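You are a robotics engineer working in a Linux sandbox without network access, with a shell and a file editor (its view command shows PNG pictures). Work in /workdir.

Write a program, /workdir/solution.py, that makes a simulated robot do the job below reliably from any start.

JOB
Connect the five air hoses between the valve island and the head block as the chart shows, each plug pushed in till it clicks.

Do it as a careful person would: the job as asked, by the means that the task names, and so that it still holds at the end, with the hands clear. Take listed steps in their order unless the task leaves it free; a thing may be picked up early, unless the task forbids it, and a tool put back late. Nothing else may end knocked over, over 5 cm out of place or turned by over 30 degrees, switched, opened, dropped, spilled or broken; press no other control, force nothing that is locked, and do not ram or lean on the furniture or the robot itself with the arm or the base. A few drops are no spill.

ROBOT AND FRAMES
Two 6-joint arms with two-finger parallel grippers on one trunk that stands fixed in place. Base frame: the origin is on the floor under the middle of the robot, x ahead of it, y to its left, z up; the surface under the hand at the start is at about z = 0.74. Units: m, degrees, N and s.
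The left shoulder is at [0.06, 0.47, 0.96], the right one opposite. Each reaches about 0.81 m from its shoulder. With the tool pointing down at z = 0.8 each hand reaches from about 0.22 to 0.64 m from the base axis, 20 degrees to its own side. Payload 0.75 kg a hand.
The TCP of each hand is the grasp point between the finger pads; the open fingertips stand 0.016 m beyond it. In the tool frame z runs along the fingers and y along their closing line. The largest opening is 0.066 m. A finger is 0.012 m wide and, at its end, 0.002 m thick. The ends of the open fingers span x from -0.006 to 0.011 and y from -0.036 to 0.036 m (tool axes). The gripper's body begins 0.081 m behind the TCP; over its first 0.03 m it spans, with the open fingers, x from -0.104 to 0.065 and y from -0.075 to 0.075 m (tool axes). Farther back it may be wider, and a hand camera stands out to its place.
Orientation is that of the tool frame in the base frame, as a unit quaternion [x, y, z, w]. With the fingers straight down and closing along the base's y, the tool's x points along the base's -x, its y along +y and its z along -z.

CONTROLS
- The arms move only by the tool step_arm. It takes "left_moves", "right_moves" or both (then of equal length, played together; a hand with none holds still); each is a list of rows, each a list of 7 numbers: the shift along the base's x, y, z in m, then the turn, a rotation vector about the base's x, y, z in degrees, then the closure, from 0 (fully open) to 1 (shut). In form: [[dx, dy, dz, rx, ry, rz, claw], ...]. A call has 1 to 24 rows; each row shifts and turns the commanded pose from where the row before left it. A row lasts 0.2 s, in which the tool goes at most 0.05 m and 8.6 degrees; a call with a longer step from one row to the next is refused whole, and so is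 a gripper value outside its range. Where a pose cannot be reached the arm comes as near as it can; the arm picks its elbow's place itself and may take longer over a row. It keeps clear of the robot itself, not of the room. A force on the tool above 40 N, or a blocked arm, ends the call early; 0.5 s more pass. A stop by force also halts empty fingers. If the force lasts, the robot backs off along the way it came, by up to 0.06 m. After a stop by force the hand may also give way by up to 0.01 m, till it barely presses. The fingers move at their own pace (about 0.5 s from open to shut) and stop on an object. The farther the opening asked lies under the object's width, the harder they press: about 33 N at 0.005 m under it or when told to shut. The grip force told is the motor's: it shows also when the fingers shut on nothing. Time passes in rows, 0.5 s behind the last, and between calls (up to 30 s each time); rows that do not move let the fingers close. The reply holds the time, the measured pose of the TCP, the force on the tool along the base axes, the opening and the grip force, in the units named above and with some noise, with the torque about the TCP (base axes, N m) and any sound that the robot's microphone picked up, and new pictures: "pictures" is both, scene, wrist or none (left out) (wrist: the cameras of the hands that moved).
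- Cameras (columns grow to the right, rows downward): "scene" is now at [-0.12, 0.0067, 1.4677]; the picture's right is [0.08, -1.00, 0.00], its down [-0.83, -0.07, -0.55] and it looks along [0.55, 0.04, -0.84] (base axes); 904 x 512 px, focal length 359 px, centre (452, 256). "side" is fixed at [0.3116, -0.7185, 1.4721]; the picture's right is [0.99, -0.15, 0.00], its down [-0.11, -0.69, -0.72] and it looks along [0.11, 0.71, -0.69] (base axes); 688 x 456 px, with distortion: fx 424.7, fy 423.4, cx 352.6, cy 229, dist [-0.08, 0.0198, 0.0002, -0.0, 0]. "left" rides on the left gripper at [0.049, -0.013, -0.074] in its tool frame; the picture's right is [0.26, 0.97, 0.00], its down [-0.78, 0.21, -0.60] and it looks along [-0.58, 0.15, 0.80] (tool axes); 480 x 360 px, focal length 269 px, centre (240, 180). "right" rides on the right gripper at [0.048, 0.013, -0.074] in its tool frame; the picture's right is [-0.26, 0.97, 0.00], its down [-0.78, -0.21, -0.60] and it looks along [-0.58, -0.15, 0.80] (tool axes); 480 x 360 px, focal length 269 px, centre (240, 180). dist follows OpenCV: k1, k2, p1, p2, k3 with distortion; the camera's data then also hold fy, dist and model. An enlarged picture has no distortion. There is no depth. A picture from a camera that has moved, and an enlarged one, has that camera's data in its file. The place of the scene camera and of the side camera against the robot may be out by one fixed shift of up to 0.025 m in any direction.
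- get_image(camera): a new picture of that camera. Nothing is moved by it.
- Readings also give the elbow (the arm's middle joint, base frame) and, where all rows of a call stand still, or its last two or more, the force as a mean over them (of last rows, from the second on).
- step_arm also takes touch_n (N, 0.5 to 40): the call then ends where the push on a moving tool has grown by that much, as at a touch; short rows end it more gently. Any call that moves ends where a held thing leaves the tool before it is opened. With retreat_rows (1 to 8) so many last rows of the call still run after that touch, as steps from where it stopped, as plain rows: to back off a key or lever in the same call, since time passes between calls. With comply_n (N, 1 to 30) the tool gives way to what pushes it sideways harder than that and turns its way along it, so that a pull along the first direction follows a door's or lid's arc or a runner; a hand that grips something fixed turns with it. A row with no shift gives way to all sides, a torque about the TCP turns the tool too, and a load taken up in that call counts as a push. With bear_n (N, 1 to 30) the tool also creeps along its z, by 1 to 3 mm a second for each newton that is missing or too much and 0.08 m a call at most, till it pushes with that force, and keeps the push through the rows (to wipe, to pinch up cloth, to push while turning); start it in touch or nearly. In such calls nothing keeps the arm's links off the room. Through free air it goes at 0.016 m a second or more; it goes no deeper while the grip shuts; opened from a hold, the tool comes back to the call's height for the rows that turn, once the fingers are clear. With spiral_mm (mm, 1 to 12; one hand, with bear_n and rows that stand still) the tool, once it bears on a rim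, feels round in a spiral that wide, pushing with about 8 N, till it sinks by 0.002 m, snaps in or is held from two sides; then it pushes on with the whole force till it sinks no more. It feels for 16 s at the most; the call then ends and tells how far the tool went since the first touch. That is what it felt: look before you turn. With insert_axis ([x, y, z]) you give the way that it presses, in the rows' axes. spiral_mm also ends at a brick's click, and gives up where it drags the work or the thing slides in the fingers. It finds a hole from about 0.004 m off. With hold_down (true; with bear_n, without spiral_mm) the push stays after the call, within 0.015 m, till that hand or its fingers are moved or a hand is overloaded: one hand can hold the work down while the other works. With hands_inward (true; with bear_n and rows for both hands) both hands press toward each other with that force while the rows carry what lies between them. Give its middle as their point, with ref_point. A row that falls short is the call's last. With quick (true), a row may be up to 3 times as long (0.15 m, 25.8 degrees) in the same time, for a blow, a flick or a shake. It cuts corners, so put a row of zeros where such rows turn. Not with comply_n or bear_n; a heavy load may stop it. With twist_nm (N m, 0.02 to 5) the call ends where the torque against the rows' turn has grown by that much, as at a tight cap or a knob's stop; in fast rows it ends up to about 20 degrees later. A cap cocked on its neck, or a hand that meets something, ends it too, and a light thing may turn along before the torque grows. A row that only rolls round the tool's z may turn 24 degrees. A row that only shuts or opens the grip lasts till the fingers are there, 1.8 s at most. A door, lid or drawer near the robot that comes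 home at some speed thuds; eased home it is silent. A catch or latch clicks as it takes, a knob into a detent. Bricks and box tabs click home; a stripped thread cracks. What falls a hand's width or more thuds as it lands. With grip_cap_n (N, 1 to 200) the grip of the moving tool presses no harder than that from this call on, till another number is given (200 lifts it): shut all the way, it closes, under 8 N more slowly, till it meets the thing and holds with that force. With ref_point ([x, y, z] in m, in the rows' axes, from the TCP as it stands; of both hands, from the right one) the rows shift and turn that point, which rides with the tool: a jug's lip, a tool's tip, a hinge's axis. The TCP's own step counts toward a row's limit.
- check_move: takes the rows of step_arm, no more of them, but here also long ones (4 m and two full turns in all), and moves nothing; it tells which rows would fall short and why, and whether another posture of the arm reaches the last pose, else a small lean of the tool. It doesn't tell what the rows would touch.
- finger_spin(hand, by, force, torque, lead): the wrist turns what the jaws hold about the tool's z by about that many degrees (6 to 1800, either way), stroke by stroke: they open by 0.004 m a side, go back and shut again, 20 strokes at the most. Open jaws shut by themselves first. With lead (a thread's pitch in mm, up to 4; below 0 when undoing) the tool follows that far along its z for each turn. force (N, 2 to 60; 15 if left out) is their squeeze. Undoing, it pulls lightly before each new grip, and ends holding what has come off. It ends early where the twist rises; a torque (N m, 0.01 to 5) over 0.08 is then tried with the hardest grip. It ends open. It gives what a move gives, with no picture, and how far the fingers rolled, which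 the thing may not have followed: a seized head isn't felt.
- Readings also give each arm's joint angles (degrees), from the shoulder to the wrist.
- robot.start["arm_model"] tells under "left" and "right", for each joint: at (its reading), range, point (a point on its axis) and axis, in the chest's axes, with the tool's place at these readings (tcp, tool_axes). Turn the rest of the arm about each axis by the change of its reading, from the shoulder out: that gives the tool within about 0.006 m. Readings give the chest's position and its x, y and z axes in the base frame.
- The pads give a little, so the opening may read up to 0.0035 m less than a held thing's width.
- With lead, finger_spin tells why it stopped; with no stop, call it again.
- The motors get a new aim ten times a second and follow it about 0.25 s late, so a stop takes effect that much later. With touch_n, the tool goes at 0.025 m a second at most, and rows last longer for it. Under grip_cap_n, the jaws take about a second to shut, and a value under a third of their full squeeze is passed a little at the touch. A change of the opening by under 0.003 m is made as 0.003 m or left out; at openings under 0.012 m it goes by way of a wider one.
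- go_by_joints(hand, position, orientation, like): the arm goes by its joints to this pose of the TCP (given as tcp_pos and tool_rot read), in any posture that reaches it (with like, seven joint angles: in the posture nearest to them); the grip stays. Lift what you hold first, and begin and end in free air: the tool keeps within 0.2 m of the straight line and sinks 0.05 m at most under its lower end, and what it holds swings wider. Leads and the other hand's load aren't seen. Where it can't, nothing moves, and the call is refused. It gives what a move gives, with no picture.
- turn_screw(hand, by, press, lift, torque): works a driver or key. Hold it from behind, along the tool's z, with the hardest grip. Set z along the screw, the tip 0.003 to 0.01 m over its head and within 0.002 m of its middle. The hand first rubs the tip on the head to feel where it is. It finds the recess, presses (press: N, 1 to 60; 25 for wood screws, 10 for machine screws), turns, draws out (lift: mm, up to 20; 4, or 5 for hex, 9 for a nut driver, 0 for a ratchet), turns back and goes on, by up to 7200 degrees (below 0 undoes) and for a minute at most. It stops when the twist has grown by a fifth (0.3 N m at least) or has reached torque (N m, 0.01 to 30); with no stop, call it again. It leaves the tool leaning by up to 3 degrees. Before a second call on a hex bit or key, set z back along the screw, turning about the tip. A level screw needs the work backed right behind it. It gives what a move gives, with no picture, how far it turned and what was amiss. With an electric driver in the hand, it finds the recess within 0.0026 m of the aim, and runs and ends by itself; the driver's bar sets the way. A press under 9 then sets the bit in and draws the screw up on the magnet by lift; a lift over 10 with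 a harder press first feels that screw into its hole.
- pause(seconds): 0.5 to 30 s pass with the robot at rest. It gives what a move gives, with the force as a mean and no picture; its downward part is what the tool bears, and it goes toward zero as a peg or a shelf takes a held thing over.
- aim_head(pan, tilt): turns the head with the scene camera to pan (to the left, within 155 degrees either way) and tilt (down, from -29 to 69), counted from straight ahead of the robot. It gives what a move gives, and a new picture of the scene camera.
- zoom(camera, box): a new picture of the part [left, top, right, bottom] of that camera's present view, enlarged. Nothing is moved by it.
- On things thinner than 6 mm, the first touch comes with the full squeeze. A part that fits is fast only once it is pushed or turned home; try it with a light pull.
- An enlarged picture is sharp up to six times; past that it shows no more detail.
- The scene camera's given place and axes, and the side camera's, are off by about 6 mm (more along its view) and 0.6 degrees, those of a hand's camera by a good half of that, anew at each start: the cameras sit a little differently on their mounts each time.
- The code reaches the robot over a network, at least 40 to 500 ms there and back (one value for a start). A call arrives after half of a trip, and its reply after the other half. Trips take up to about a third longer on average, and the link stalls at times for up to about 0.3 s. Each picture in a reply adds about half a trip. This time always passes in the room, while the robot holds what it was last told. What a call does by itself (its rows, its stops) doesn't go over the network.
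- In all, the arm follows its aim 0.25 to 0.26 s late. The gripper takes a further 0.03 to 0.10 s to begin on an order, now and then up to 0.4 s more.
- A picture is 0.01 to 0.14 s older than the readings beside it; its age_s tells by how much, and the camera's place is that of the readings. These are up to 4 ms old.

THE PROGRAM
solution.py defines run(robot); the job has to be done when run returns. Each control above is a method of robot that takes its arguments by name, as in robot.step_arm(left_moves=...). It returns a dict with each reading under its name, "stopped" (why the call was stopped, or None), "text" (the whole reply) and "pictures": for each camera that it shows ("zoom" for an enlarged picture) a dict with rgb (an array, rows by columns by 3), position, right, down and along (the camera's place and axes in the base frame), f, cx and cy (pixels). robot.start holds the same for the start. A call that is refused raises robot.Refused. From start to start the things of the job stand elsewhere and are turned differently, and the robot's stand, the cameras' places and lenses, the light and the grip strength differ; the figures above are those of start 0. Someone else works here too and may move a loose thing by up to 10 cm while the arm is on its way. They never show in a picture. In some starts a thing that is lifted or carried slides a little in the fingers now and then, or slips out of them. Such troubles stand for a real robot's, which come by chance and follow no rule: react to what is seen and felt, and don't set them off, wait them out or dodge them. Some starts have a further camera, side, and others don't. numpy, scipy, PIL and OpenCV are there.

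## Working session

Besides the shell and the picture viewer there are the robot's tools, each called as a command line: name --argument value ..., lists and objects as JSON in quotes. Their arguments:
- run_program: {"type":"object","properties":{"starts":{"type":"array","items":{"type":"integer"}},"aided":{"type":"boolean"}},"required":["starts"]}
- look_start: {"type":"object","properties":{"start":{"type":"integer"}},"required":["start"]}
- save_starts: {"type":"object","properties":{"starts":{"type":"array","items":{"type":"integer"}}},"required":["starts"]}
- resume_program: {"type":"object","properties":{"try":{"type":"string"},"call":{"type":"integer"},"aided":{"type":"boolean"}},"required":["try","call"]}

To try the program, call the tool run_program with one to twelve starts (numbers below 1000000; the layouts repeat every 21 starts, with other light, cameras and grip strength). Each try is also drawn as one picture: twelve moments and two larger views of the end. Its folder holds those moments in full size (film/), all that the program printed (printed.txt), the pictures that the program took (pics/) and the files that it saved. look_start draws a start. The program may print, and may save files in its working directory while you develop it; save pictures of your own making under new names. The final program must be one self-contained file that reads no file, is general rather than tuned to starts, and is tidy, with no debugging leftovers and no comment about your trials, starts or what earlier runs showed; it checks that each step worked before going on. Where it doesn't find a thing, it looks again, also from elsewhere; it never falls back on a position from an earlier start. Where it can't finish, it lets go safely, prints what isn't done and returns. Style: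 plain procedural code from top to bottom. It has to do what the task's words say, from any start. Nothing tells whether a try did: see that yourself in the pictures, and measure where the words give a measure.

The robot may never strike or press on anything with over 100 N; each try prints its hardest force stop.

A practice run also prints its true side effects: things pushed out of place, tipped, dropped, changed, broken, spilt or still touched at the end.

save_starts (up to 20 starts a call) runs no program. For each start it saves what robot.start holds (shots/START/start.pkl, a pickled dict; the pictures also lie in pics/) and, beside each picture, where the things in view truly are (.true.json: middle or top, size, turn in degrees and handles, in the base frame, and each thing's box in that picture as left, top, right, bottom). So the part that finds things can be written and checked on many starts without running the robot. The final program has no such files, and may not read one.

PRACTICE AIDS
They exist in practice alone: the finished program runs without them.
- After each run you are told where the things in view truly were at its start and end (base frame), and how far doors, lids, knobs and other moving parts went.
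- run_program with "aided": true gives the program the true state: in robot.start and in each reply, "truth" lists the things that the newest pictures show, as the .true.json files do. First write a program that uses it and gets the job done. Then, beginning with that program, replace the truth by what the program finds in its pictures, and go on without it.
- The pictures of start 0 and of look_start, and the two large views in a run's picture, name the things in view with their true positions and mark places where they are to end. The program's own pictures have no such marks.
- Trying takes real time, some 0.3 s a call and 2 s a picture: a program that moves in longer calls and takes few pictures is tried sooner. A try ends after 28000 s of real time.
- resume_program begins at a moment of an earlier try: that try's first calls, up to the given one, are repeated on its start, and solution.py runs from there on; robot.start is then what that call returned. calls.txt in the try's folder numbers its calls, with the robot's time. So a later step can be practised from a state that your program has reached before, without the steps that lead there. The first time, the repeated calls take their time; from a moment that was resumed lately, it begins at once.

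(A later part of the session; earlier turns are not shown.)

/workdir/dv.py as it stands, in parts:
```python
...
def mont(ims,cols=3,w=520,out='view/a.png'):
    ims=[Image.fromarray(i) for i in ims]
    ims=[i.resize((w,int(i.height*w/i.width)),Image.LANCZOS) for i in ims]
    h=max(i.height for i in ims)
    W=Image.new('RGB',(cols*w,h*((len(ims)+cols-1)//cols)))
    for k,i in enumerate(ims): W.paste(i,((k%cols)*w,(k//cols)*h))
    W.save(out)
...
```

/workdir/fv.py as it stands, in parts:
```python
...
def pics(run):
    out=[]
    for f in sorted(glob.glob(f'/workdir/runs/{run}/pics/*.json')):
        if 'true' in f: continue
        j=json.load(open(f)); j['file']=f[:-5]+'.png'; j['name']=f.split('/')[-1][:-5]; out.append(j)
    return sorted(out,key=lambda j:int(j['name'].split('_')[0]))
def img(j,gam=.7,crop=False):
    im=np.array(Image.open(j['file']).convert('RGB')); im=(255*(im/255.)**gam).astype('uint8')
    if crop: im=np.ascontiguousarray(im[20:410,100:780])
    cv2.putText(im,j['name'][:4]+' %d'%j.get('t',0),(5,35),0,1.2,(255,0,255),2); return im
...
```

View /workdir/view/a.png

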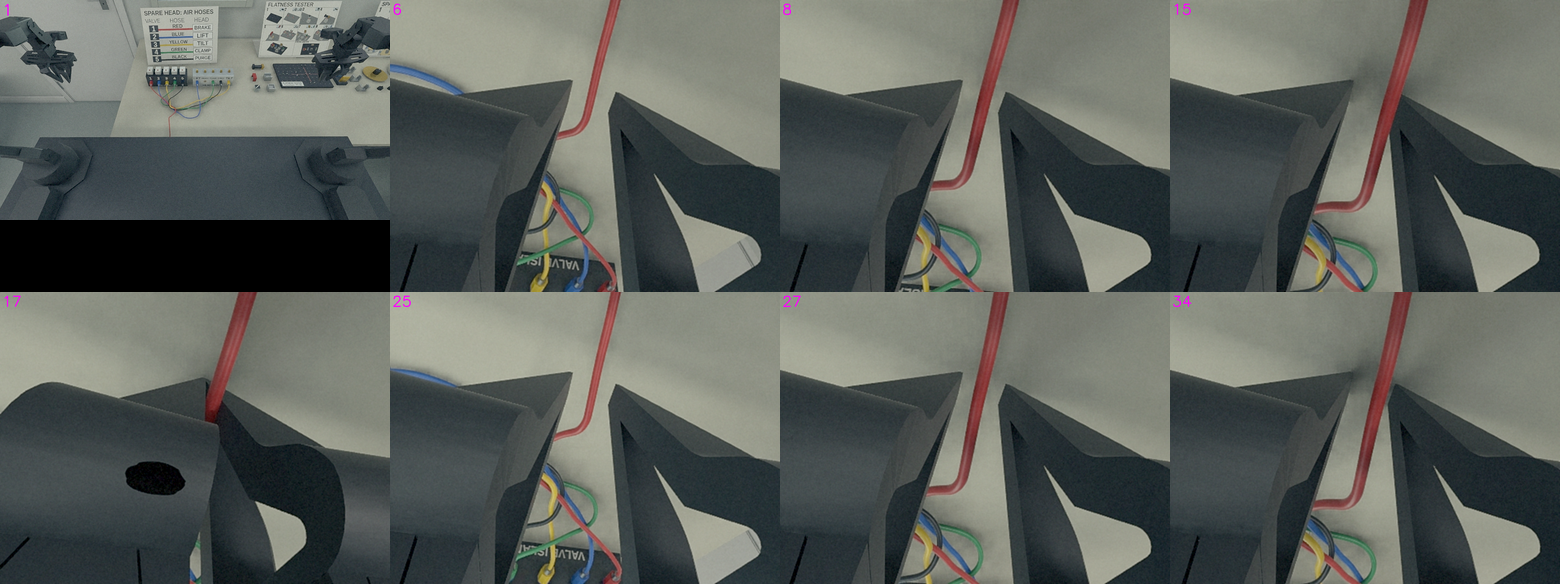

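```bash
cd /workdir; python3 - <<'E'
from fv import *
P=pics('022_start133')
n=lambda j:int(j['name'].split('_')[0])
A=[j for j in P if 278<=n(j)<=330]
for j in A: print(j['name'],j['position'])
mont([img(j,crop=j['position'][2]>1.3) for j in A],4,390)
E
```

```text
278_zoom [-0.1171, -0.0, 1.4704]
283_right [0.432, -0.1711, 0.9027]
285_right [0.4378, -0.1817, 0.8419]
287_zoom [0.4376, -0.1928, 0.8195]
292_zoom [0.4406, -0.1971, 0.8572]
298_zoom [0.3777, -0.1369, 0.843]
308_zoom [-0.1171, -0.0, 1.4704]
312_right [0.2834, -0.1545, 0.9018]
314_right [0.2821, -0.1484, 0.8206]
316_zoom [0.3007, -0.1469, 0.8056]
322_zoom [0.3141, -0.1432, 0.8464]
330_zoom [-0.1171, -0.0, 1.4704]
```

View /workdir/view/a.png

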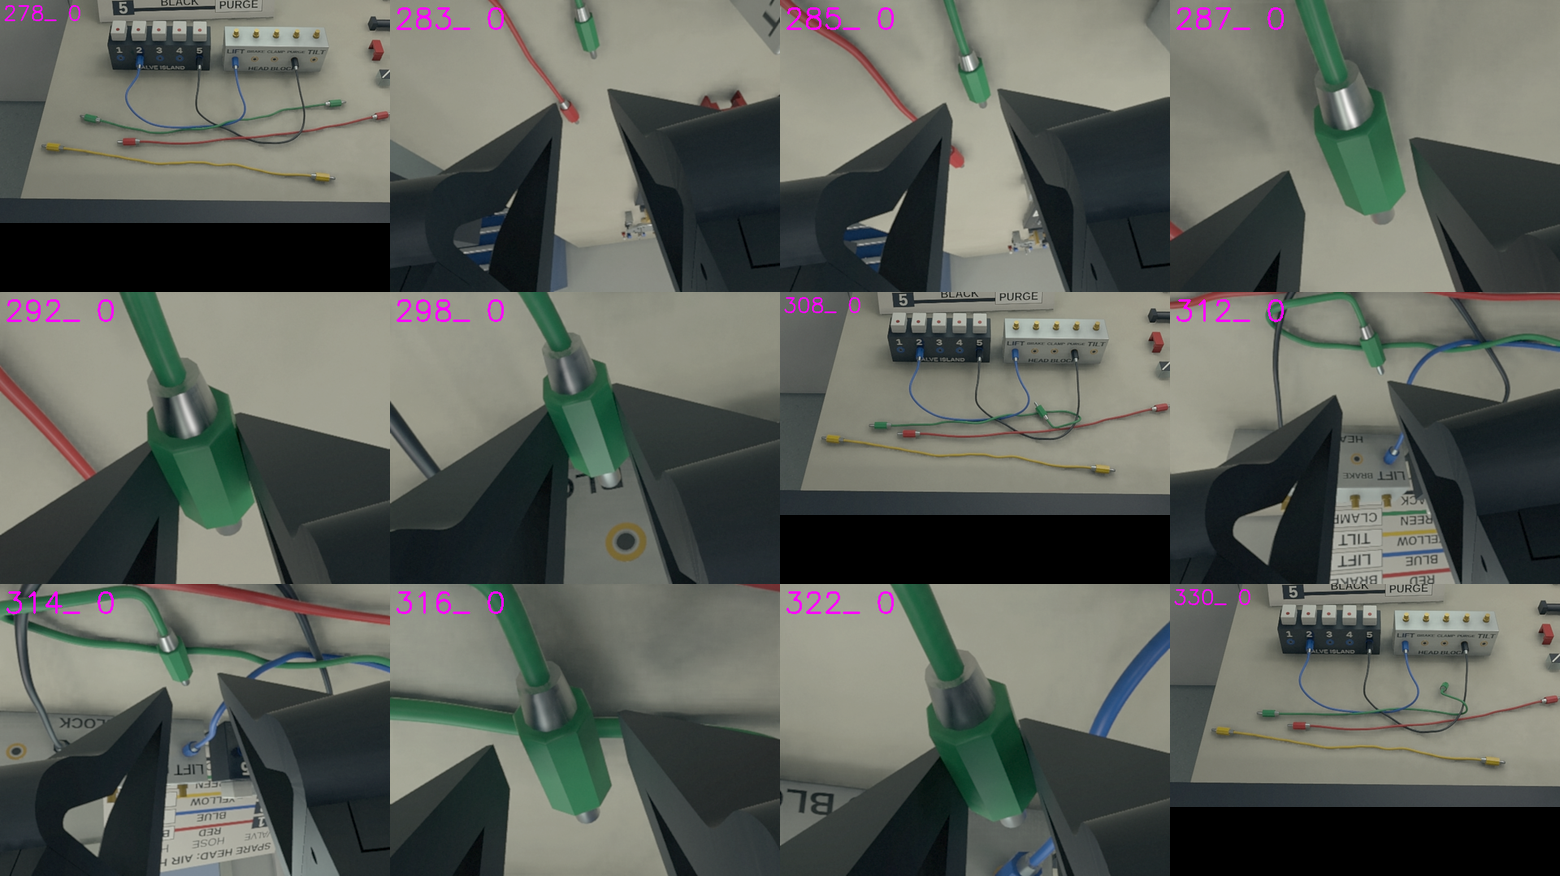

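```bash
cd /workdir; python3 - <<'E'
import glob,re
for f in sorted(glob.glob('runs/01[789]_start*/trace.txt')+glob.glob('runs/02[01]_start*/trace.txt')):
    op={(c,b) for c in ('red','blue','yellow','green','black') for b in 'vh'}; out=[]; r=0
    for l in open(f):
        w=l.split()
        if len(w)>2 and w[2]=='DONE': op.discard((w[3],w[4][0]))
        if len(w)>2 and w[2]=='ends':
            r+=1
            E=re.findall(r'(\w+)/(\w) ([\d.-]+),([\d.-]+) s([\d.]+)',l)
            seen={(e[0],e[1]) for e in E}
            if op-seen: out.append('%s(r%d,n%d):%s'%(w[0],r,len(op),','.join(c[:3]+b for c,b in op-seen)))
    if out: print(f.split('/')[1],' '.join(out[:12]))
E
echo; grep -h -A4 DRAG runs/01[5789]_start*/trace.txt runs/02[01]_start*/trace.txt | grep "closed" | awk '{printf "%s ", $4}'; echo; grep -h DRAG runs/01[5789]_start*/trace.txt runs/02[01]_start*/trace.txt | wc -l
```

```text
017_start68 14(r1,n10):blav,bluh,greh,redv,yelh,blah,redh,grev,yelv 28(r2,n10):blav,bluh,greh,redv,yelh,blah,redh,grev,yelv 64(r3,n10):blav,bluh,greh,redv,yelh,blah,bluv,redh,grev,yelv 98(r4,n10):blav,bluh,greh,redv,yelh,blah,redh,grev,yelv 113(r5,n10):blav,bluh,greh,redv,yelh,blah,redh,grev,yelv 134(r6,n10):blav,bluh,greh,redv,yelh,blah,redh,grev,yelv
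019_start91 175(r4,n8):blav

0.0 0.0018 0.0035 0.0028 0.0025 0.0034 0.0 0.0022 0.0 0.0026 0.0 0.0029 0.0035 0.003 0.0019 0.003 0.0 0.003 0.0002 0.0022 0.0003 0.0028 0.0027 0.0032 0.0027 
71
```

```bash
cd /workdir; for f in runs/01[789]_start*/trace.txt runs/02[01]_start*/trace.txt; do grep -v truth $f | grep -A4 DRAG | grep "DRAG\|lay down\|pulled" | sed 's/array//; s/  */ /g' | awk -v n=$(echo $f | cut -d/ -f2) '/DRAG/{printf "\n%s %s", n, $0; next} {$1="";$2=""; printf "%s", $0}'; done | cut -c1-210
```

```text
017_start68  28 973.3 DRAG blue [0.527 0.165 0.746] ('right', ([ 0.396, -0.055, 0.747]))  lay down [ 0.379 -0.097 0.795]  pulled [ 0.399 -0.1 0.798] 0.0018
017_start68  64 1035.6 DRAG blue [0.515 0.123 0.747] ('left', ([0.441, 0.034, 0.747]))  lay down [0.298 0.079 0.795]  pulled [0.298 0.076 0.8 ] 0.0035
018_start80  158 383.4 DRAG red [ 0.172 -0.169 0.742] ('right', ([ 0.258, -0.02 , 0.747]))  lay down [0.275 0.074 0.798]  pulled [0.274 0.072 0.794] 0.0028
018_start81  246 573.6 DRAG yellow [ 0.234 -0.284 0.747] ('right', ([ 0.243, -0.233, 0.747]))  lay down [ 0.305 -0.162 0.795]  pulled [ 0.304 -0.162 0.793] 0.0025
019_start89  71 116.8 DRAG green [0.502 0.153 0.747] ('left', ([0.481, 0.06 , 0.747]))  lay down [0.366 0.032 0.797]  pulled [0.368 0.032 0.796] 0.0032
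019_start93  576 969.0 DRAG black [0.53 0.195 0.747] ('right', ([0.429, 0.019, 0.747]))
019_start93  608 1026.6 DRAG black [ 0.319 -0.022 0.747] ('right', ([ 0.322, -0.014, 0.747]))  lay down [ 0.427 -0.029 0.8 ]  pulled [ 0.426 -0.03 0.799] 0.0021
019_start93  651 1101.7 DRAG black [0.53 0.195 0.747] ('left', ([0.429, 0.044, 0.747]))
019_start93  682 1154.7 DRAG black [0.408 0.058 0.747] ('left', ([0.393, 0.026, 0.747]))  lay down [0.279 0.036 0.809]  pulled [0.357 0.04 0.809] 0.0024
019_start93  713 1214.8 DRAG black [0.53 0.195 0.747] ('right', ([0.43 , 0.037, 0.747]))
019_start93  752 1288.1 DRAG black [0.374 0.05 0.747] ('left', ([0.381, 0.022, 0.747]))  lay down [0.271 0.024 0.795]  pulled [0.342 0.032 0.793] 0.0029
019_start93  792 1366.5 DRAG black [ 0.423 -0.182 0.747] ('right', ([ 0.413, -0.171, 0.747]))
019_start93  800 1382.0 DRAG black [ 0.423 -0.182 0.747] ('right', ([ 0.393, -0.07 , 0.747]))  lay down [ 0.273 -0.039 0.803]  pulled [ 0.363 -0.066 0.803] 0.0035
019_start93  826 1439.8 DRAG black [ 0.441 -0.164 0.747] ('right', ([ 0.352, -0.05 , 0.747]))  lay down [ 0.289 -0.259 0.8 ]  pulled [ 0.348 -0.08 0.81 ] 0.003
019_start93  859 1499.4 DRAG black [0.341 0.076 0.747] ('left', ([0.341, 0.076, 0.747]))  lay down [0.393 0.163 0.795]  pulled [0.39 0.15 0.799] 0.0019
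019_start93  900 1565.6 DRAG green [0.39 0.083 0.747] ('left', ([0.382, 0.08 , 0.747]))  lay down [0.291 0.066 0.794]  pulled [0.373 0.073 0.797] 0.003
019_start93  945 1643.6 DRAG black [0.464 0.129 0.749] ('left', ([0.399, 0.152, 0.747]))
019_start93  984 1716.7 DRAG black [ 0.35 -0.006 0.747] ('right', ([ 0.364, -0.064, 0.747]))  lay down [ 0.435 -0.087 0.8 ]  pulled [ 0.431 -0.084 0.797] 0.0029
019_start93 1019 1777.2 DRAG black [ 0.45 -0.18 0.747] ('right', ([ 0.432, -0.117, 0.747]))
019_start93 1043 1833.8 DRAG black [ 0.449 -0.172 0.747] ('right', ([ 0.407, -0.112, 0.747]))  lay down [ 0.3 -0.192 0.796]  pulled [ 0.392 -0.143 0.803] 0.0022
019_start93 1094 1928.4 DRAG black [0.359 0.107 0.747] ('left', ([0.378, 0.109, 0.747]))
020_start101  202 402.4 DRAG red [ 0.173 -0.169 0.741] ('right', ([ 0.254, -0.03 , 0.747]))  lay down [0.281 0.056 0.798]  pulled [0.281 0.055 0.794] 0.0028
021_start115  204 381.5 DRAG blue [ 0.493 -0.19 0.747] ('right', ([ 0.483, -0.157, 0.747]))  lay down [ 0.402 -0.218 0.795]  pulled [ 0.412 -0.213 0.804] 0.0024
021_start115  555 1056.0 DRAG blue [ 0.433 -0.225 0.747] ('right', ([ 0.419, -0.172, 0.747]))  lay down [ 0.323 -0.143 0.801]  pulled [ 0.324 -0.143 0.802] 0.0032
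021_start120  426 808.9 DRAG yellow [0.229 0.165 0.747] ('left', ([0.227, 0.122, 0.747]))  lay down [0.359 0.127 0.797]  pulled [0.358 0.126 0.796] 0.0027
```

```bash
cd /workdir && cp final_021.py solution.py && wc -l solution.py src/*.py && ls
```

```text
  1485 solution.py
    88 src/a_head.py
    74 src/b_geom.py
   177 src/c_scene.py
    71 src/d_chart.py
   152 src/e_fit.py
   191 src/f_arm.py
   241 src/g_site.py
   266 src/h_pick.py
   132 src/i_insert.py
   123 src/j_run.py
  3000 total
a4.py
an1.py
an2.pkl
an2.py
an3.py
base_exp.py
base_q.py
build.py
dev.py
devtail.py
dv.py
exp.py
exph.py
final_021.py
fv.py
hm.py
kin.py
lg.py
lint.py
mkset.py
mont.py
pics
resume.py
resume2.py
runs
sc.py
set13.pkl
set14.pkl
shots
solution.py
src
src_012
src_013b
src_014b
src_015
src_017
src_018
src_019
src_020
start0
t1.py
t10.pkl
t10.py
t11.py
t12.py
t13.py
t14.py
t15.py
t16.pkl
t16.py
t17.pkl
t17.py
t18.py
t19.pkl
t19.py
t2.py
t20.py
t21.py
t22.py
t23.py
t24.py
t25.py
t26.py
t3.py
t4.py
t5.py
t6.py
t7.pkl
t7.py
t8.py
t9.py
tools_truth.py
tr.py
v1.py
view
vis0.py
```

```bash
cd /workdir && cat src/h_pick.py
```

```text
# ---------------------------------------------------------------- picking a plug up

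def gripper_hull():
    """Points that fill the gripper, in the tool's frame."""
    z, front, rear, half = np.linspace(GRIPPER_LEVELS[:-1], GRIPPER_LEVELS[1:], 3).reshape(-1, 4).T
    body = np.broadcast_arrays(np.linspace(front, rear, 4)[:, None], np.linspace(-half, half, 7), z)
    camera = corners((0.05, -0.025, -0.09), (0.07, 0.025, -0.062))
    motor = corners((-0.104, -0.03, -0.11), (-0.07, 0.03, -0.081))
    return np.vstack([np.stack(body, axis=-1).reshape(-1, 3), camera, motor])


def grasp_pose(plug, grasp, back=0.0):
    """The TCP's pose for a grasp (twist, tilt, lean) with the fingertips just on the table, or so far back from it."""
    relative = hand_rotation(*grasp)
    tips = corners((-0.0048, -0.0095, 0), (0.0048, 0.0095, 0))
    beyond = (PLUG_REST + (tips @ relative[2]).min()) / -relative[2, 2]
    pinch = np.array([FINGER_MIDDLE, 0.0, 0.016 - beyond + back])
    R = plug["frame"] @ relative
    return plug["centre"] - 0.001 * plug["frame"][:, 0] - R @ pinch, R


def grasp_room(site, plug, grasp):
    """How much room the gripper has to spare at a grasp."""
    p, R = grasp_pose(plug, grasp)
    hull = p + gripper_hull() @ R.T
    return min(clearance(hull, solid) for solid in solids(site))


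def grasp_in_reach(arm, plug, grasp):
    return all(within_reach(arm, *grasp_pose(plug, grasp, back)) for back in (0.0, 0.1))


def fit_for_port(grasp):
    twist, tilt, lean = grasp
    return abs(twist) < np.pi / 2 and tilt == GRASP_TILT and abs(lean) < 13 * DEGREE


def choose_grasp(arm, site, plug):
    """The plainest grasp that the arm can reach and that has room, or None."""
    twists = np.radians([0, 10, -10, 20, -20, 180, 168, -168])
    leans = np.radians([0, 6, -6, 12, -12, 18, -18, 24, -24, 32, -32])
    options = []
    for grasp in itertools.product(twists, (GRASP_TILT, 10 * DEGREE, 0.0), leans):
        twist, tilt, lean = grasp
        cost = abs(np.sin(twist)) / 0.15 + abs(lean) / 0.15 + 2 * (np.cos(twist) < 0)
        cost += 0 if fit_for_port(grasp) else 4 + 2 * tilt
        room = grasp_room(site, plug, grasp)
        if room > -0.005:
            options.append((cost - 1000 * min(room, 0), grasp))
    return next((grasp for _, grasp in sorted(options) if grasp_in_reach(arm, plug, grasp)), None)


def fit_lying_plug(pic, plug, across, deep):
    """A lying plug as its outline shows it, or None. Its roll is taken as small, since closing fingers turn it."""
    turns = plug["frame"].T * np.array([[3], [3], [5]]) * DEGREE
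    shifts = view_shifts(pic, plug["centre"], across, deep)
    fits = [fit_outline(pic, plug_outline, plug["centre"], level_frame(yaw) @ plug["frame"], shifts, turns, across)
            for yaw in np.radians([0, 10, -10])]
    centre, frame, score = max(fits, key=lambda fit: fit[2])
    DEBUG("plug", pic=pic, centre=centre, frame=frame)
    DEBUG("say", " lying", round(score, 2), centre, (centre - plug["centre"]) * 1000, np.degrees(turn_vector(frame @ level_frame(bearing(frame[:, 0])).T)))
    side = np.r_[frame[:2, 1], np.clip(frame[2, 1], -0.09, 0.09)]
    return {**plug, "centre": centre, "frame": frame_along(frame[:, 0], side)} if score > FAINTEST_OUTLINE else None


def spot_plug(robot, arm, site, plug, reach):
    """The plug that the hand camera sees nearest to where it is expected; None if it is missing or under a hose."""
    pic, plan = hand_map(robot, arm, site, plug["centre"], reach)
    finds = [find for find in find_plugs(plan, plug["colour"]) if distance(find["centre"], plug["centre"]) < reach]
    for find in sorted(finds, key=lambda find: 3 * distance(find["centre"], plug["centre"]) - find["score"])[:2]:
        fitted = fit_lying_plug(pic, find, 0.002, 0.008)
        if fitted:
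            DEBUG("say", " cover", round(clutter_at(plan, find, 3), 2))
            return {**fitted, "crowded": clutter_at(plan, find, 12) > 0.03} if clutter_at(plan, find, 3) < 0.1 else None
    return None


def close_in(robot, arm, site, plug):
    """Bring the open fingers down round a plug, looking again on the way; the plug and the grasp, or None.

    Where another hose or plug lies close beside it, they stay narrow and high, so that this isn't taken along.
    """
    set_grip(robot, arm, PLUG_OPEN)
    for _ in range(4):
        grasp = choose_grasp(arm, site, plug)
        DEBUG("say", "grasp", arm["side"], plug["colour"], plug["centre"], round(np.degrees(bearing(plug["frame"][:, 0]))), grasp and np.degrees(grasp), grasp and grasp_room(site, plug, grasp))
        if grasp is None or not travel(robot, arm, *grasp_pose(plug, grasp, 0.10)):
            return None
        expected, plug = plug, spot_plug(robot, arm, site, plug, 0.13)
        if plug is None:
            return None
        if distance(plug["centre"], expected["centre"]) > 0.035 or plug["frame"][:, 0] @ expected["frame"][:, 0] < 0.95:
            continue
        move(robot, arm, *grasp_pose(plug, grasp, 0.045))
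        plug = spot_plug(robot, arm, site, plug, 0.02)
        if plug is None:
            return None
        room = min(grasp_room(site, expected, grasp), 0)
        if grasp_room(site, plug, grasp) < room - 0.005 and choose_grasp(arm, site, plug) != grasp:
            continue
        move(robot, arm, *grasp_pose(plug, grasp, 0.018), pace=0.01)
        pic = hand_look(robot, arm, plug["centre"] + corners([-0.02] * 3, [0.02] * 3))
        if plug["crowded"]:
            set_grip(robot, arm, NARROW_OPEN)
        plug = fit_lying_plug(pic, plug, 0.0025, 0.003)
        if plug is None or not move(robot, arm, *grasp_pose(plug, grasp, 0.007), pace=0.005):
            return None
        move(robot, arm, *grasp_pose(plug, grasp, 0.005 if plug["crowded"] else -0.0005), pace=0.004, free=False)
        return plug, grasp
    return None


def pick_up(robot, arm, site, end):
    """Take a plug and lift it; how it lies in the tool's frame and whether the grasp suits its port, or None."""
    found = close_in(robot, arm, site, end)
    if found is None:
        return None
    plug, grasp = found
    set_grip(robot, arm, 0.0)
    DEBUG("say", " closed", arm["width"])
    if arm["width"] > PLUG_WIDTHS[1]:
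        # A hose that lies beside the plug is caught as well: grip above it.
        set_grip(robot, arm, PLUG_OPEN)
        move(robot, arm, arm["p"] + 0.0045 * Z, arm["R"], pace=0.003, free=False)
        set_grip(robot, arm, 0.0)
        DEBUG("say", " closed", arm["width"])
    if not grips_plug_alone(arm):
        set_grip(robot, arm, PLUG_OPEN)
        return None
    axis = hand_rotation(0, *grasp[1:])[0] * np.sign(np.cos(grasp[0]))
    held = {"centre": (plug["centre"] - arm["p"]) @ arm["R"] * (1, 0, 1), "frame": frame_along(axis, Y)}
    outward = max(0.07 - before_faces(site, arm["p"]), 0)
    if outward > 0.01:
        move(robot, arm, arm["p"] + 0.015 * Z - outward * X, arm["R"], pace=0.008)
    move(robot, arm, arm["p"] + 0.05 * Z, arm["R"], pace=0.015)
    return held, fit_for_port(grasp)


def held_corners(arm, held):
    box = corners((-0.024, -0.012, -0.011), (0.024, 0.012, 0.011))
    return arm["p"] + (held["centre"] + box @ held["frame"].T) @ arm["R"].T


def held_tilt(held):
    return np.arcsin(held["frame"][2, 0])


def fit_held_plug(arm, pic, held, loyalty):
    """How the plug lies in the tool's frame now, or None. It counts as moved where a fit is clearer by this factor."""
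    R = arm["R"]
    place, frame = arm["p"] + R @ held["centre"], R @ held["frame"]
    shifts, turns = R.T * np.array([[0.002], [0.0005], [0.002]]), R.T * np.array([[1.5], [5], [1.5]]) * DEGREE
    fits = [(place, frame, loyalty * outline_score(pic, plug_outline, place, frame))]
    fits += [fit_outline(pic, plug_outline, place, turn(tilt * DEGREE * R[:, 1]) @ frame, shifts, turns, first_gap)
             for tilt, first_gap in ((0, 0.0005), (0, 0.002), (-7, 0.0015), (7, 0.0015))]
    place, frame, score = max(fits, key=lambda fit: fit[2])
    held = {"centre": (place - arm["p"]) @ R, "frame": frame_along(frame[:, 0] @ R, Y)}
    DEBUG("plug", pic=pic, centre=place, frame=frame)
    DEBUG("say", " held", round(score, 2), held["centre"] * 1000, np.degrees([held_tilt(held), held["frame"][1, 0]]), arm["width"], np.array([fit[2] for fit in fits]))
    return held if score > FAINTEST_OUTLINE else None


def well_held(arm, held):
    """Whether the plug alone is between the fingers, deep enough, and will be home before they meet the block."""
    axis = held["frame"][:, 0]
    along = (FINGER_MIDDLE - held["centre"][0]) / axis[0]
    depth = held["centre"][2] + along * axis[2]
    foremost = (GRIPPER_LEVELS[:, :2] @ axis[[2, 0]]).max() - held["centre"] @ axis
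    firm = grips_plug_alone(arm) and along > -0.009 and depth < 0.0148
    return firm and held_tilt(held) < 36 * DEGREE and foremost < 0.0083


# ---------------------------------------------------------------- bringing a plug into the open

def free_spots(site, arm, colour, plug_place, shift):
    """Places for the hand, the best first, to which it can draw a plug into the open by about this shift."""
    points = site["plan"]["points"][::12, ::12].reshape(-1, 3)
    clutter = cv2.GaussianBlur(other_hoses(site["plan"], colour), (0, 0), 12)[::12, ::12].ravel()
    way, lead = (points - plug_place) * (1, 1, 0), distance(plug_place[:2], arm["p"][:2])
    spots = (points + lead * unit(way)) * (1, 1, 0) + arm["table"] * Z
    cost = 4 * clutter + 0.12 * threat(site, colour, points) + abs(np.linalg.norm(way, axis=1) - shift)
    cost += 0.3 * np.linalg.norm(spots - arm["p"], axis=1) + 3 * np.maximum(0.085 - before_faces(site, points), 0)
    valve, head = (site["blocks"][block]["middle"] for block in RING_COLOURS)
    allowed = (spots[:, 0] > 0.27) & (before_faces(site, spots) > 0.085) & (way @ (arm["p"] - plug_place) >= 0)
    allowed &= (spots[:, 1] < valve[1] + 0.17) & (spots[:, 1] > head[1] - 0.22)
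    for anchor in anchors(site, colour):
        allowed &= np.linalg.norm(spots - anchor, axis=1) < max(HOSE_LENGTH - 0.04 - lead, distance(arm["p"], anchor))
    return spots[allowed][np.argsort(cost[allowed])]


def lay_down(robot, arm, site, end, held):
    """Lay the plug in the hand level on a free spot where its own arm can take it well, and let go."""
    taker = site["arms"][end["block"]]
    flipped = held["frame"][0, 0] > 0
    tilt = np.clip(held_tilt(held) * (-1 if flipped else 1), 0, 35 * DEGREE)
    rest = max(0.019, (hand_rotation(0, tilt) @ -held["centre"])[2] + PLUG_RADIUS + 0.002)
    spots = free_spots(site, arm, end["colour"], arm["p"], 0.0) if holds_plug(arm) else []
    for spot, yaw in itertools.product(spots, taker["sign"] * np.radians([65, 35])):
        p, R = spot + rest * Z, hand_rotation(yaw + flipped * np.pi, tilt)
        laid = {"centre": spot + 0.01 * heading(yaw), "frame": level_frame(yaw)}
        if within_reach(arm, p, R) and grasp_in_reach(taker, laid, (0, GRASP_TILT, 0)):
            DEBUG("say", " lay down", p, np.degrees(bearing(-R[:, 0])))
            if travel(robot, arm, p + 0.03 * Z, R, TABLE + 0.10):
                move(robot, arm, p, R, pace=0.008, free=False)
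            break
    set_grip(robot, arm, PLUG_OPEN)


def choose_hold(site, colour, place):
    """An arm, a place on the hose, the nearer this one the better, and a grasp by which it can be taken; or None."""
    options = []
    for hold in find_holds(site["plan"], colour):
        if all(distance(hold["centre"], anchor) > 0.12 for anchor in anchors(site, colour)):
            cost = distance(hold["centre"], place) + 0.6 * hold["clutter"] + site["random"].uniform(0, 0.05)
            cost += 0.05 * failures_at(site, hold)
            options += [(cost + 0.15 * abs(lean), hold, (twist, 0.0, lean))
                        for twist in (0.0, np.pi) for lean in np.radians([0, 10, -10, 20, -20])]
    for _, hold, grasp in sorted(options, key=lambda option: option[0]):
        for arm in sorted(site["arms"].values(), key=lambda arm: -arm["sign"] * hold["centre"][1]):
            if grasp_room(site, hold, grasp) > 0.003 and grasp_in_reach(arm, hold, grasp):
                return arm, hold, grasp
    return None


def pinch_hose(robot, arm, site, hold, grasp):
    """Look at a hose from close by, set the fingertips on the table round it and shut them; False if it isn't held."""
    set_grip(robot, arm, NARROW_OPEN)
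    if not travel(robot, arm, *grasp_pose(hold, grasp, 0.05)):
        return False
    plan = hand_map(robot, arm, site, hold["centre"], 0.03)[1]
    seen = [other for other in find_holds(plan, hold["colour"]) if distance(other["centre"], hold["centre"]) < 0.03
            and abs(other["frame"][:, 0] @ hold["frame"][:, 0]) > 0.8]
    if not seen:
        return False
    best = min(seen, key=lambda other: distance(other["centre"], hold["centre"]) + 0.2 * other["clutter"])
    hold = {**hold, "centre": np.r_[best["centre"][:2], arm["table"] + PLUG_REST]}
    (above, R), (below, _) = (grasp_pose(hold, grasp, back) for back in (0.011, -0.006))
    if move(robot, arm, above, R, pace=0.01):
        feel_way(robot, arm, above, below, R, 0.002, 0.003)
        set_grip(robot, arm, 0.0)
    DEBUG("say", " closed", arm["width"], arm["p"][2])
    return arm["opening"] == 0 and arm["width"] > 0.001


def drag_hose(robot, site, colour, place):
    """Pull a plug that is at this place but can't be taken into the open, by its hose, as far as that gives."""
    choice = choose_hold(site, colour, place)
    DEBUG("say", "DRAG", colour, place, choice and (choice[0]["side"], choice[1]["centre"]))
    if choice is None:
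        return
    arm, hold, grasp = choice
    if pinch_hose(robot, arm, site, hold, grasp):
        lifted, R = arm["p"] + 0.04 * Z, arm["R"]
        spots = (np.r_[spot[:2], lifted[2]] for spot in free_spots(site, arm, colour, place, 0.09))
        spot = next((spot for spot in spots if within_reach(arm, spot, R)), lifted)
        DEBUG("say", " lay down", spot)
        move(robot, arm, lifted, R, pace=0.01, free=False)
        feel_way(robot, arm, lifted, spot, R, 0.012, 0.011)
        DEBUG("say", " pulled", arm["p"], arm["width"])
        move(robot, arm, arm["p"] - 0.025 * Z, R, pace=0.01, free=False)
    else:
        site["failures"].append(hold)
    set_grip(robot, arm, PLUG_OPEN)
    park(robot, arm)
```

```bash
cd /workdir && cat src/j_run.py
```

```text
# ---------------------------------------------------------------- the job

def harm(site, end, ends):
    """How many other loose plugs the hose of this end will lie over once it is connected."""
    return sum(covering(site, end["colour"], end["block"], other["centre"])
               for other in ends if other["colour"] != end["colour"])


def cramped(site, end):
    """From 0 to 1, how surely a plug lies where plugs seated over it would shut it in."""
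    aside = min(abs(end["centre"][1] - block["middle"][1]) for block in site["blocks"].values())
    return ramp(before_faces(site, end["centre"]), 0.075, 0.055) * ramp(aside, 0.14, 0.12)


def end_cost(site, end, ends):
    """How bad it is to take this end next. No hose shall come to lie over a loose plug or push it out of sight."""
    port = site["hoses"][end["colour"]][end["block"]]
    urgency = cramped(site, end) * ramp(end["score"], 0.5, 0.7)
    cost = port["tries"] + failures_at(site, end) + 1.5 * len(free_blocks(site, end["colour"]))
    cost += 10 * harm(site, end, ends) * (1 - urgency) - 12 * urgency - 3 * threat(site, end["colour"], end["centre"])
    cost += 5 * before_faces(site, end["centre"]) - 5 * ramp(end["centre"][0], 0.28, 0.24)
    cost += 3 * ramp(clutter_at(site["plan"], end, 16), 0, 0.1) + 5 * ramp(end["score"], 0.7, FAINTEST_PLUG)
    cost += 0.3 * (end["block"] == "head")
    for other in ends:
        if other["colour"] == end["colour"] and other is not end:
            cost += 2 * ramp(distance(port["place"], other["centre"]), 0.42, 0.6) + harm(site, other, ends)
    return cost


def connect_end(robot, site, end, ends):
    """Pick a plug up and plug it in.

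    It is laid down in the open instead if it isn't held as its port needs it, or was only taken off the blocks.
    """
    own, port = site["arms"][end["block"]], site["hoses"][end["colour"]][end["block"]]
    arm = next((arm for arm in (own, *site["arms"].values()) if choose_grasp(arm, site, end)), own)
    too_early = cramped(site, end) > 0.3 and harm(site, end, ends) > 0.5
    port["tries"] += 1
    lifted = pick_up(robot, arm, site, end)
    if lifted is None:
        site["failures"].append(end)
    else:
        held, fit = lifted
        port["connected"] = fit and arm is own and not too_early and plug_in(robot, arm, port, held)
        if not port["connected"]:
            lay_down(robot, arm, site, end, held)
    DEBUG("done" if port["connected"] else "say", end["colour"], end["block"], port["tries"])
    park(robot, arm)


def stir_up(robot, site):
    """Pull at the far part of a hose whose loose end is nowhere to be seen."""
    colour, block = site["random"].choice(open_ends(site))
    start = next(port["place"] for other, port in site["hoses"][colour].items() if other != block)
    places = [hold["centre"] for hold in find_holds(site["plan"], colour)]
    if places:
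        far = max(places, key=lambda place: distance(place, start) * site["random"].uniform(0.7, 1))
        drag_hose(robot, site, colour, far)
    site["failures"] = []


def connect_hoses(robot, site):
    for _ in range(MOST_ROUNDS):
        DEBUG("site", site=site)
        look_at_table(robot, site)
        check_plugs(robot, site)
        if not open_ends(site):
            return
        ends = find_ends(robot, site)
        DEBUG("say", "ends", *["%s/%s %.3f,%.3f s%.2f c%.1f |" % (end["colour"], end["block"][0], *end["centre"][:2], end["score"], end_cost(site, end, ends)) for end in ends])
        end = min(ends, key=lambda end: end_cost(site, end, ends), default=None)
        if end is None:
            stir_up(robot, site)
        elif failures_at(site, end) % 2:
            drag_hose(robot, site, end["colour"], end["centre"])
            site["failures"].append(end)
        else:
            connect_end(robot, site, end, ends)


def survey(robot, site):
    """Read the chart and measure all ports; False if that fails."""
    chart = survey_scene(robot, site)
    DEBUG("say", chart)
    if chart is None:
        return False
    for block, arm in site["arms"].items():
        site["blocks"][block] = survey_block(robot, arm, site, block) or survey_block(robot, arm, site, block)
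        park(robot, arm)
        if site["blocks"][block] is None:
            return False
    shifts = [site["blocks"][block]["middle"] - row.mean(axis=0) for block, row in site["rows"].items()]
    site["scene_shift"] = np.mean(shifts, axis=0) * (1, 1, 0)
    site["hoses"] = {colour: {block: site["blocks"][block]["ports"][index] for block, index in ports.items()}
                     for colour, ports in chart.items()}
    DEBUG("site", site=site)
    return True


def run(robot):
    arms = {"valve": make_arm(robot.start, "left"), "head": make_arm(robot.start, "right")}
    site = {"arms": arms, "blocks": {}, "hoses": {}, "scene_shift": np.zeros(3), "failures": [],
            "random": np.random.default_rng(0)}
    try:
        for arm in arms.values():
            calibrate_camera(robot, arm)
            park(robot, arm)
        if survey(robot, site):
            connect_hoses(robot, site)
    except robot.Refused as refusal:
        print(f"The robot refused a call: {refusal}")
        for arm in arms.values():
            set_grip(robot, arm, PLUG_OPEN)
            park(robot, arm)
    if not site["hoses"]:
        print("Not done: the chart or the ports could not be made out, so no hose is connected.")
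    elif open_ends(site):
        for colour, block in open_ends(site):
            print(f"Not done: the {colour} hose is not connected to the {block} block.")
    else:
        print("All five hoses are connected.")
```

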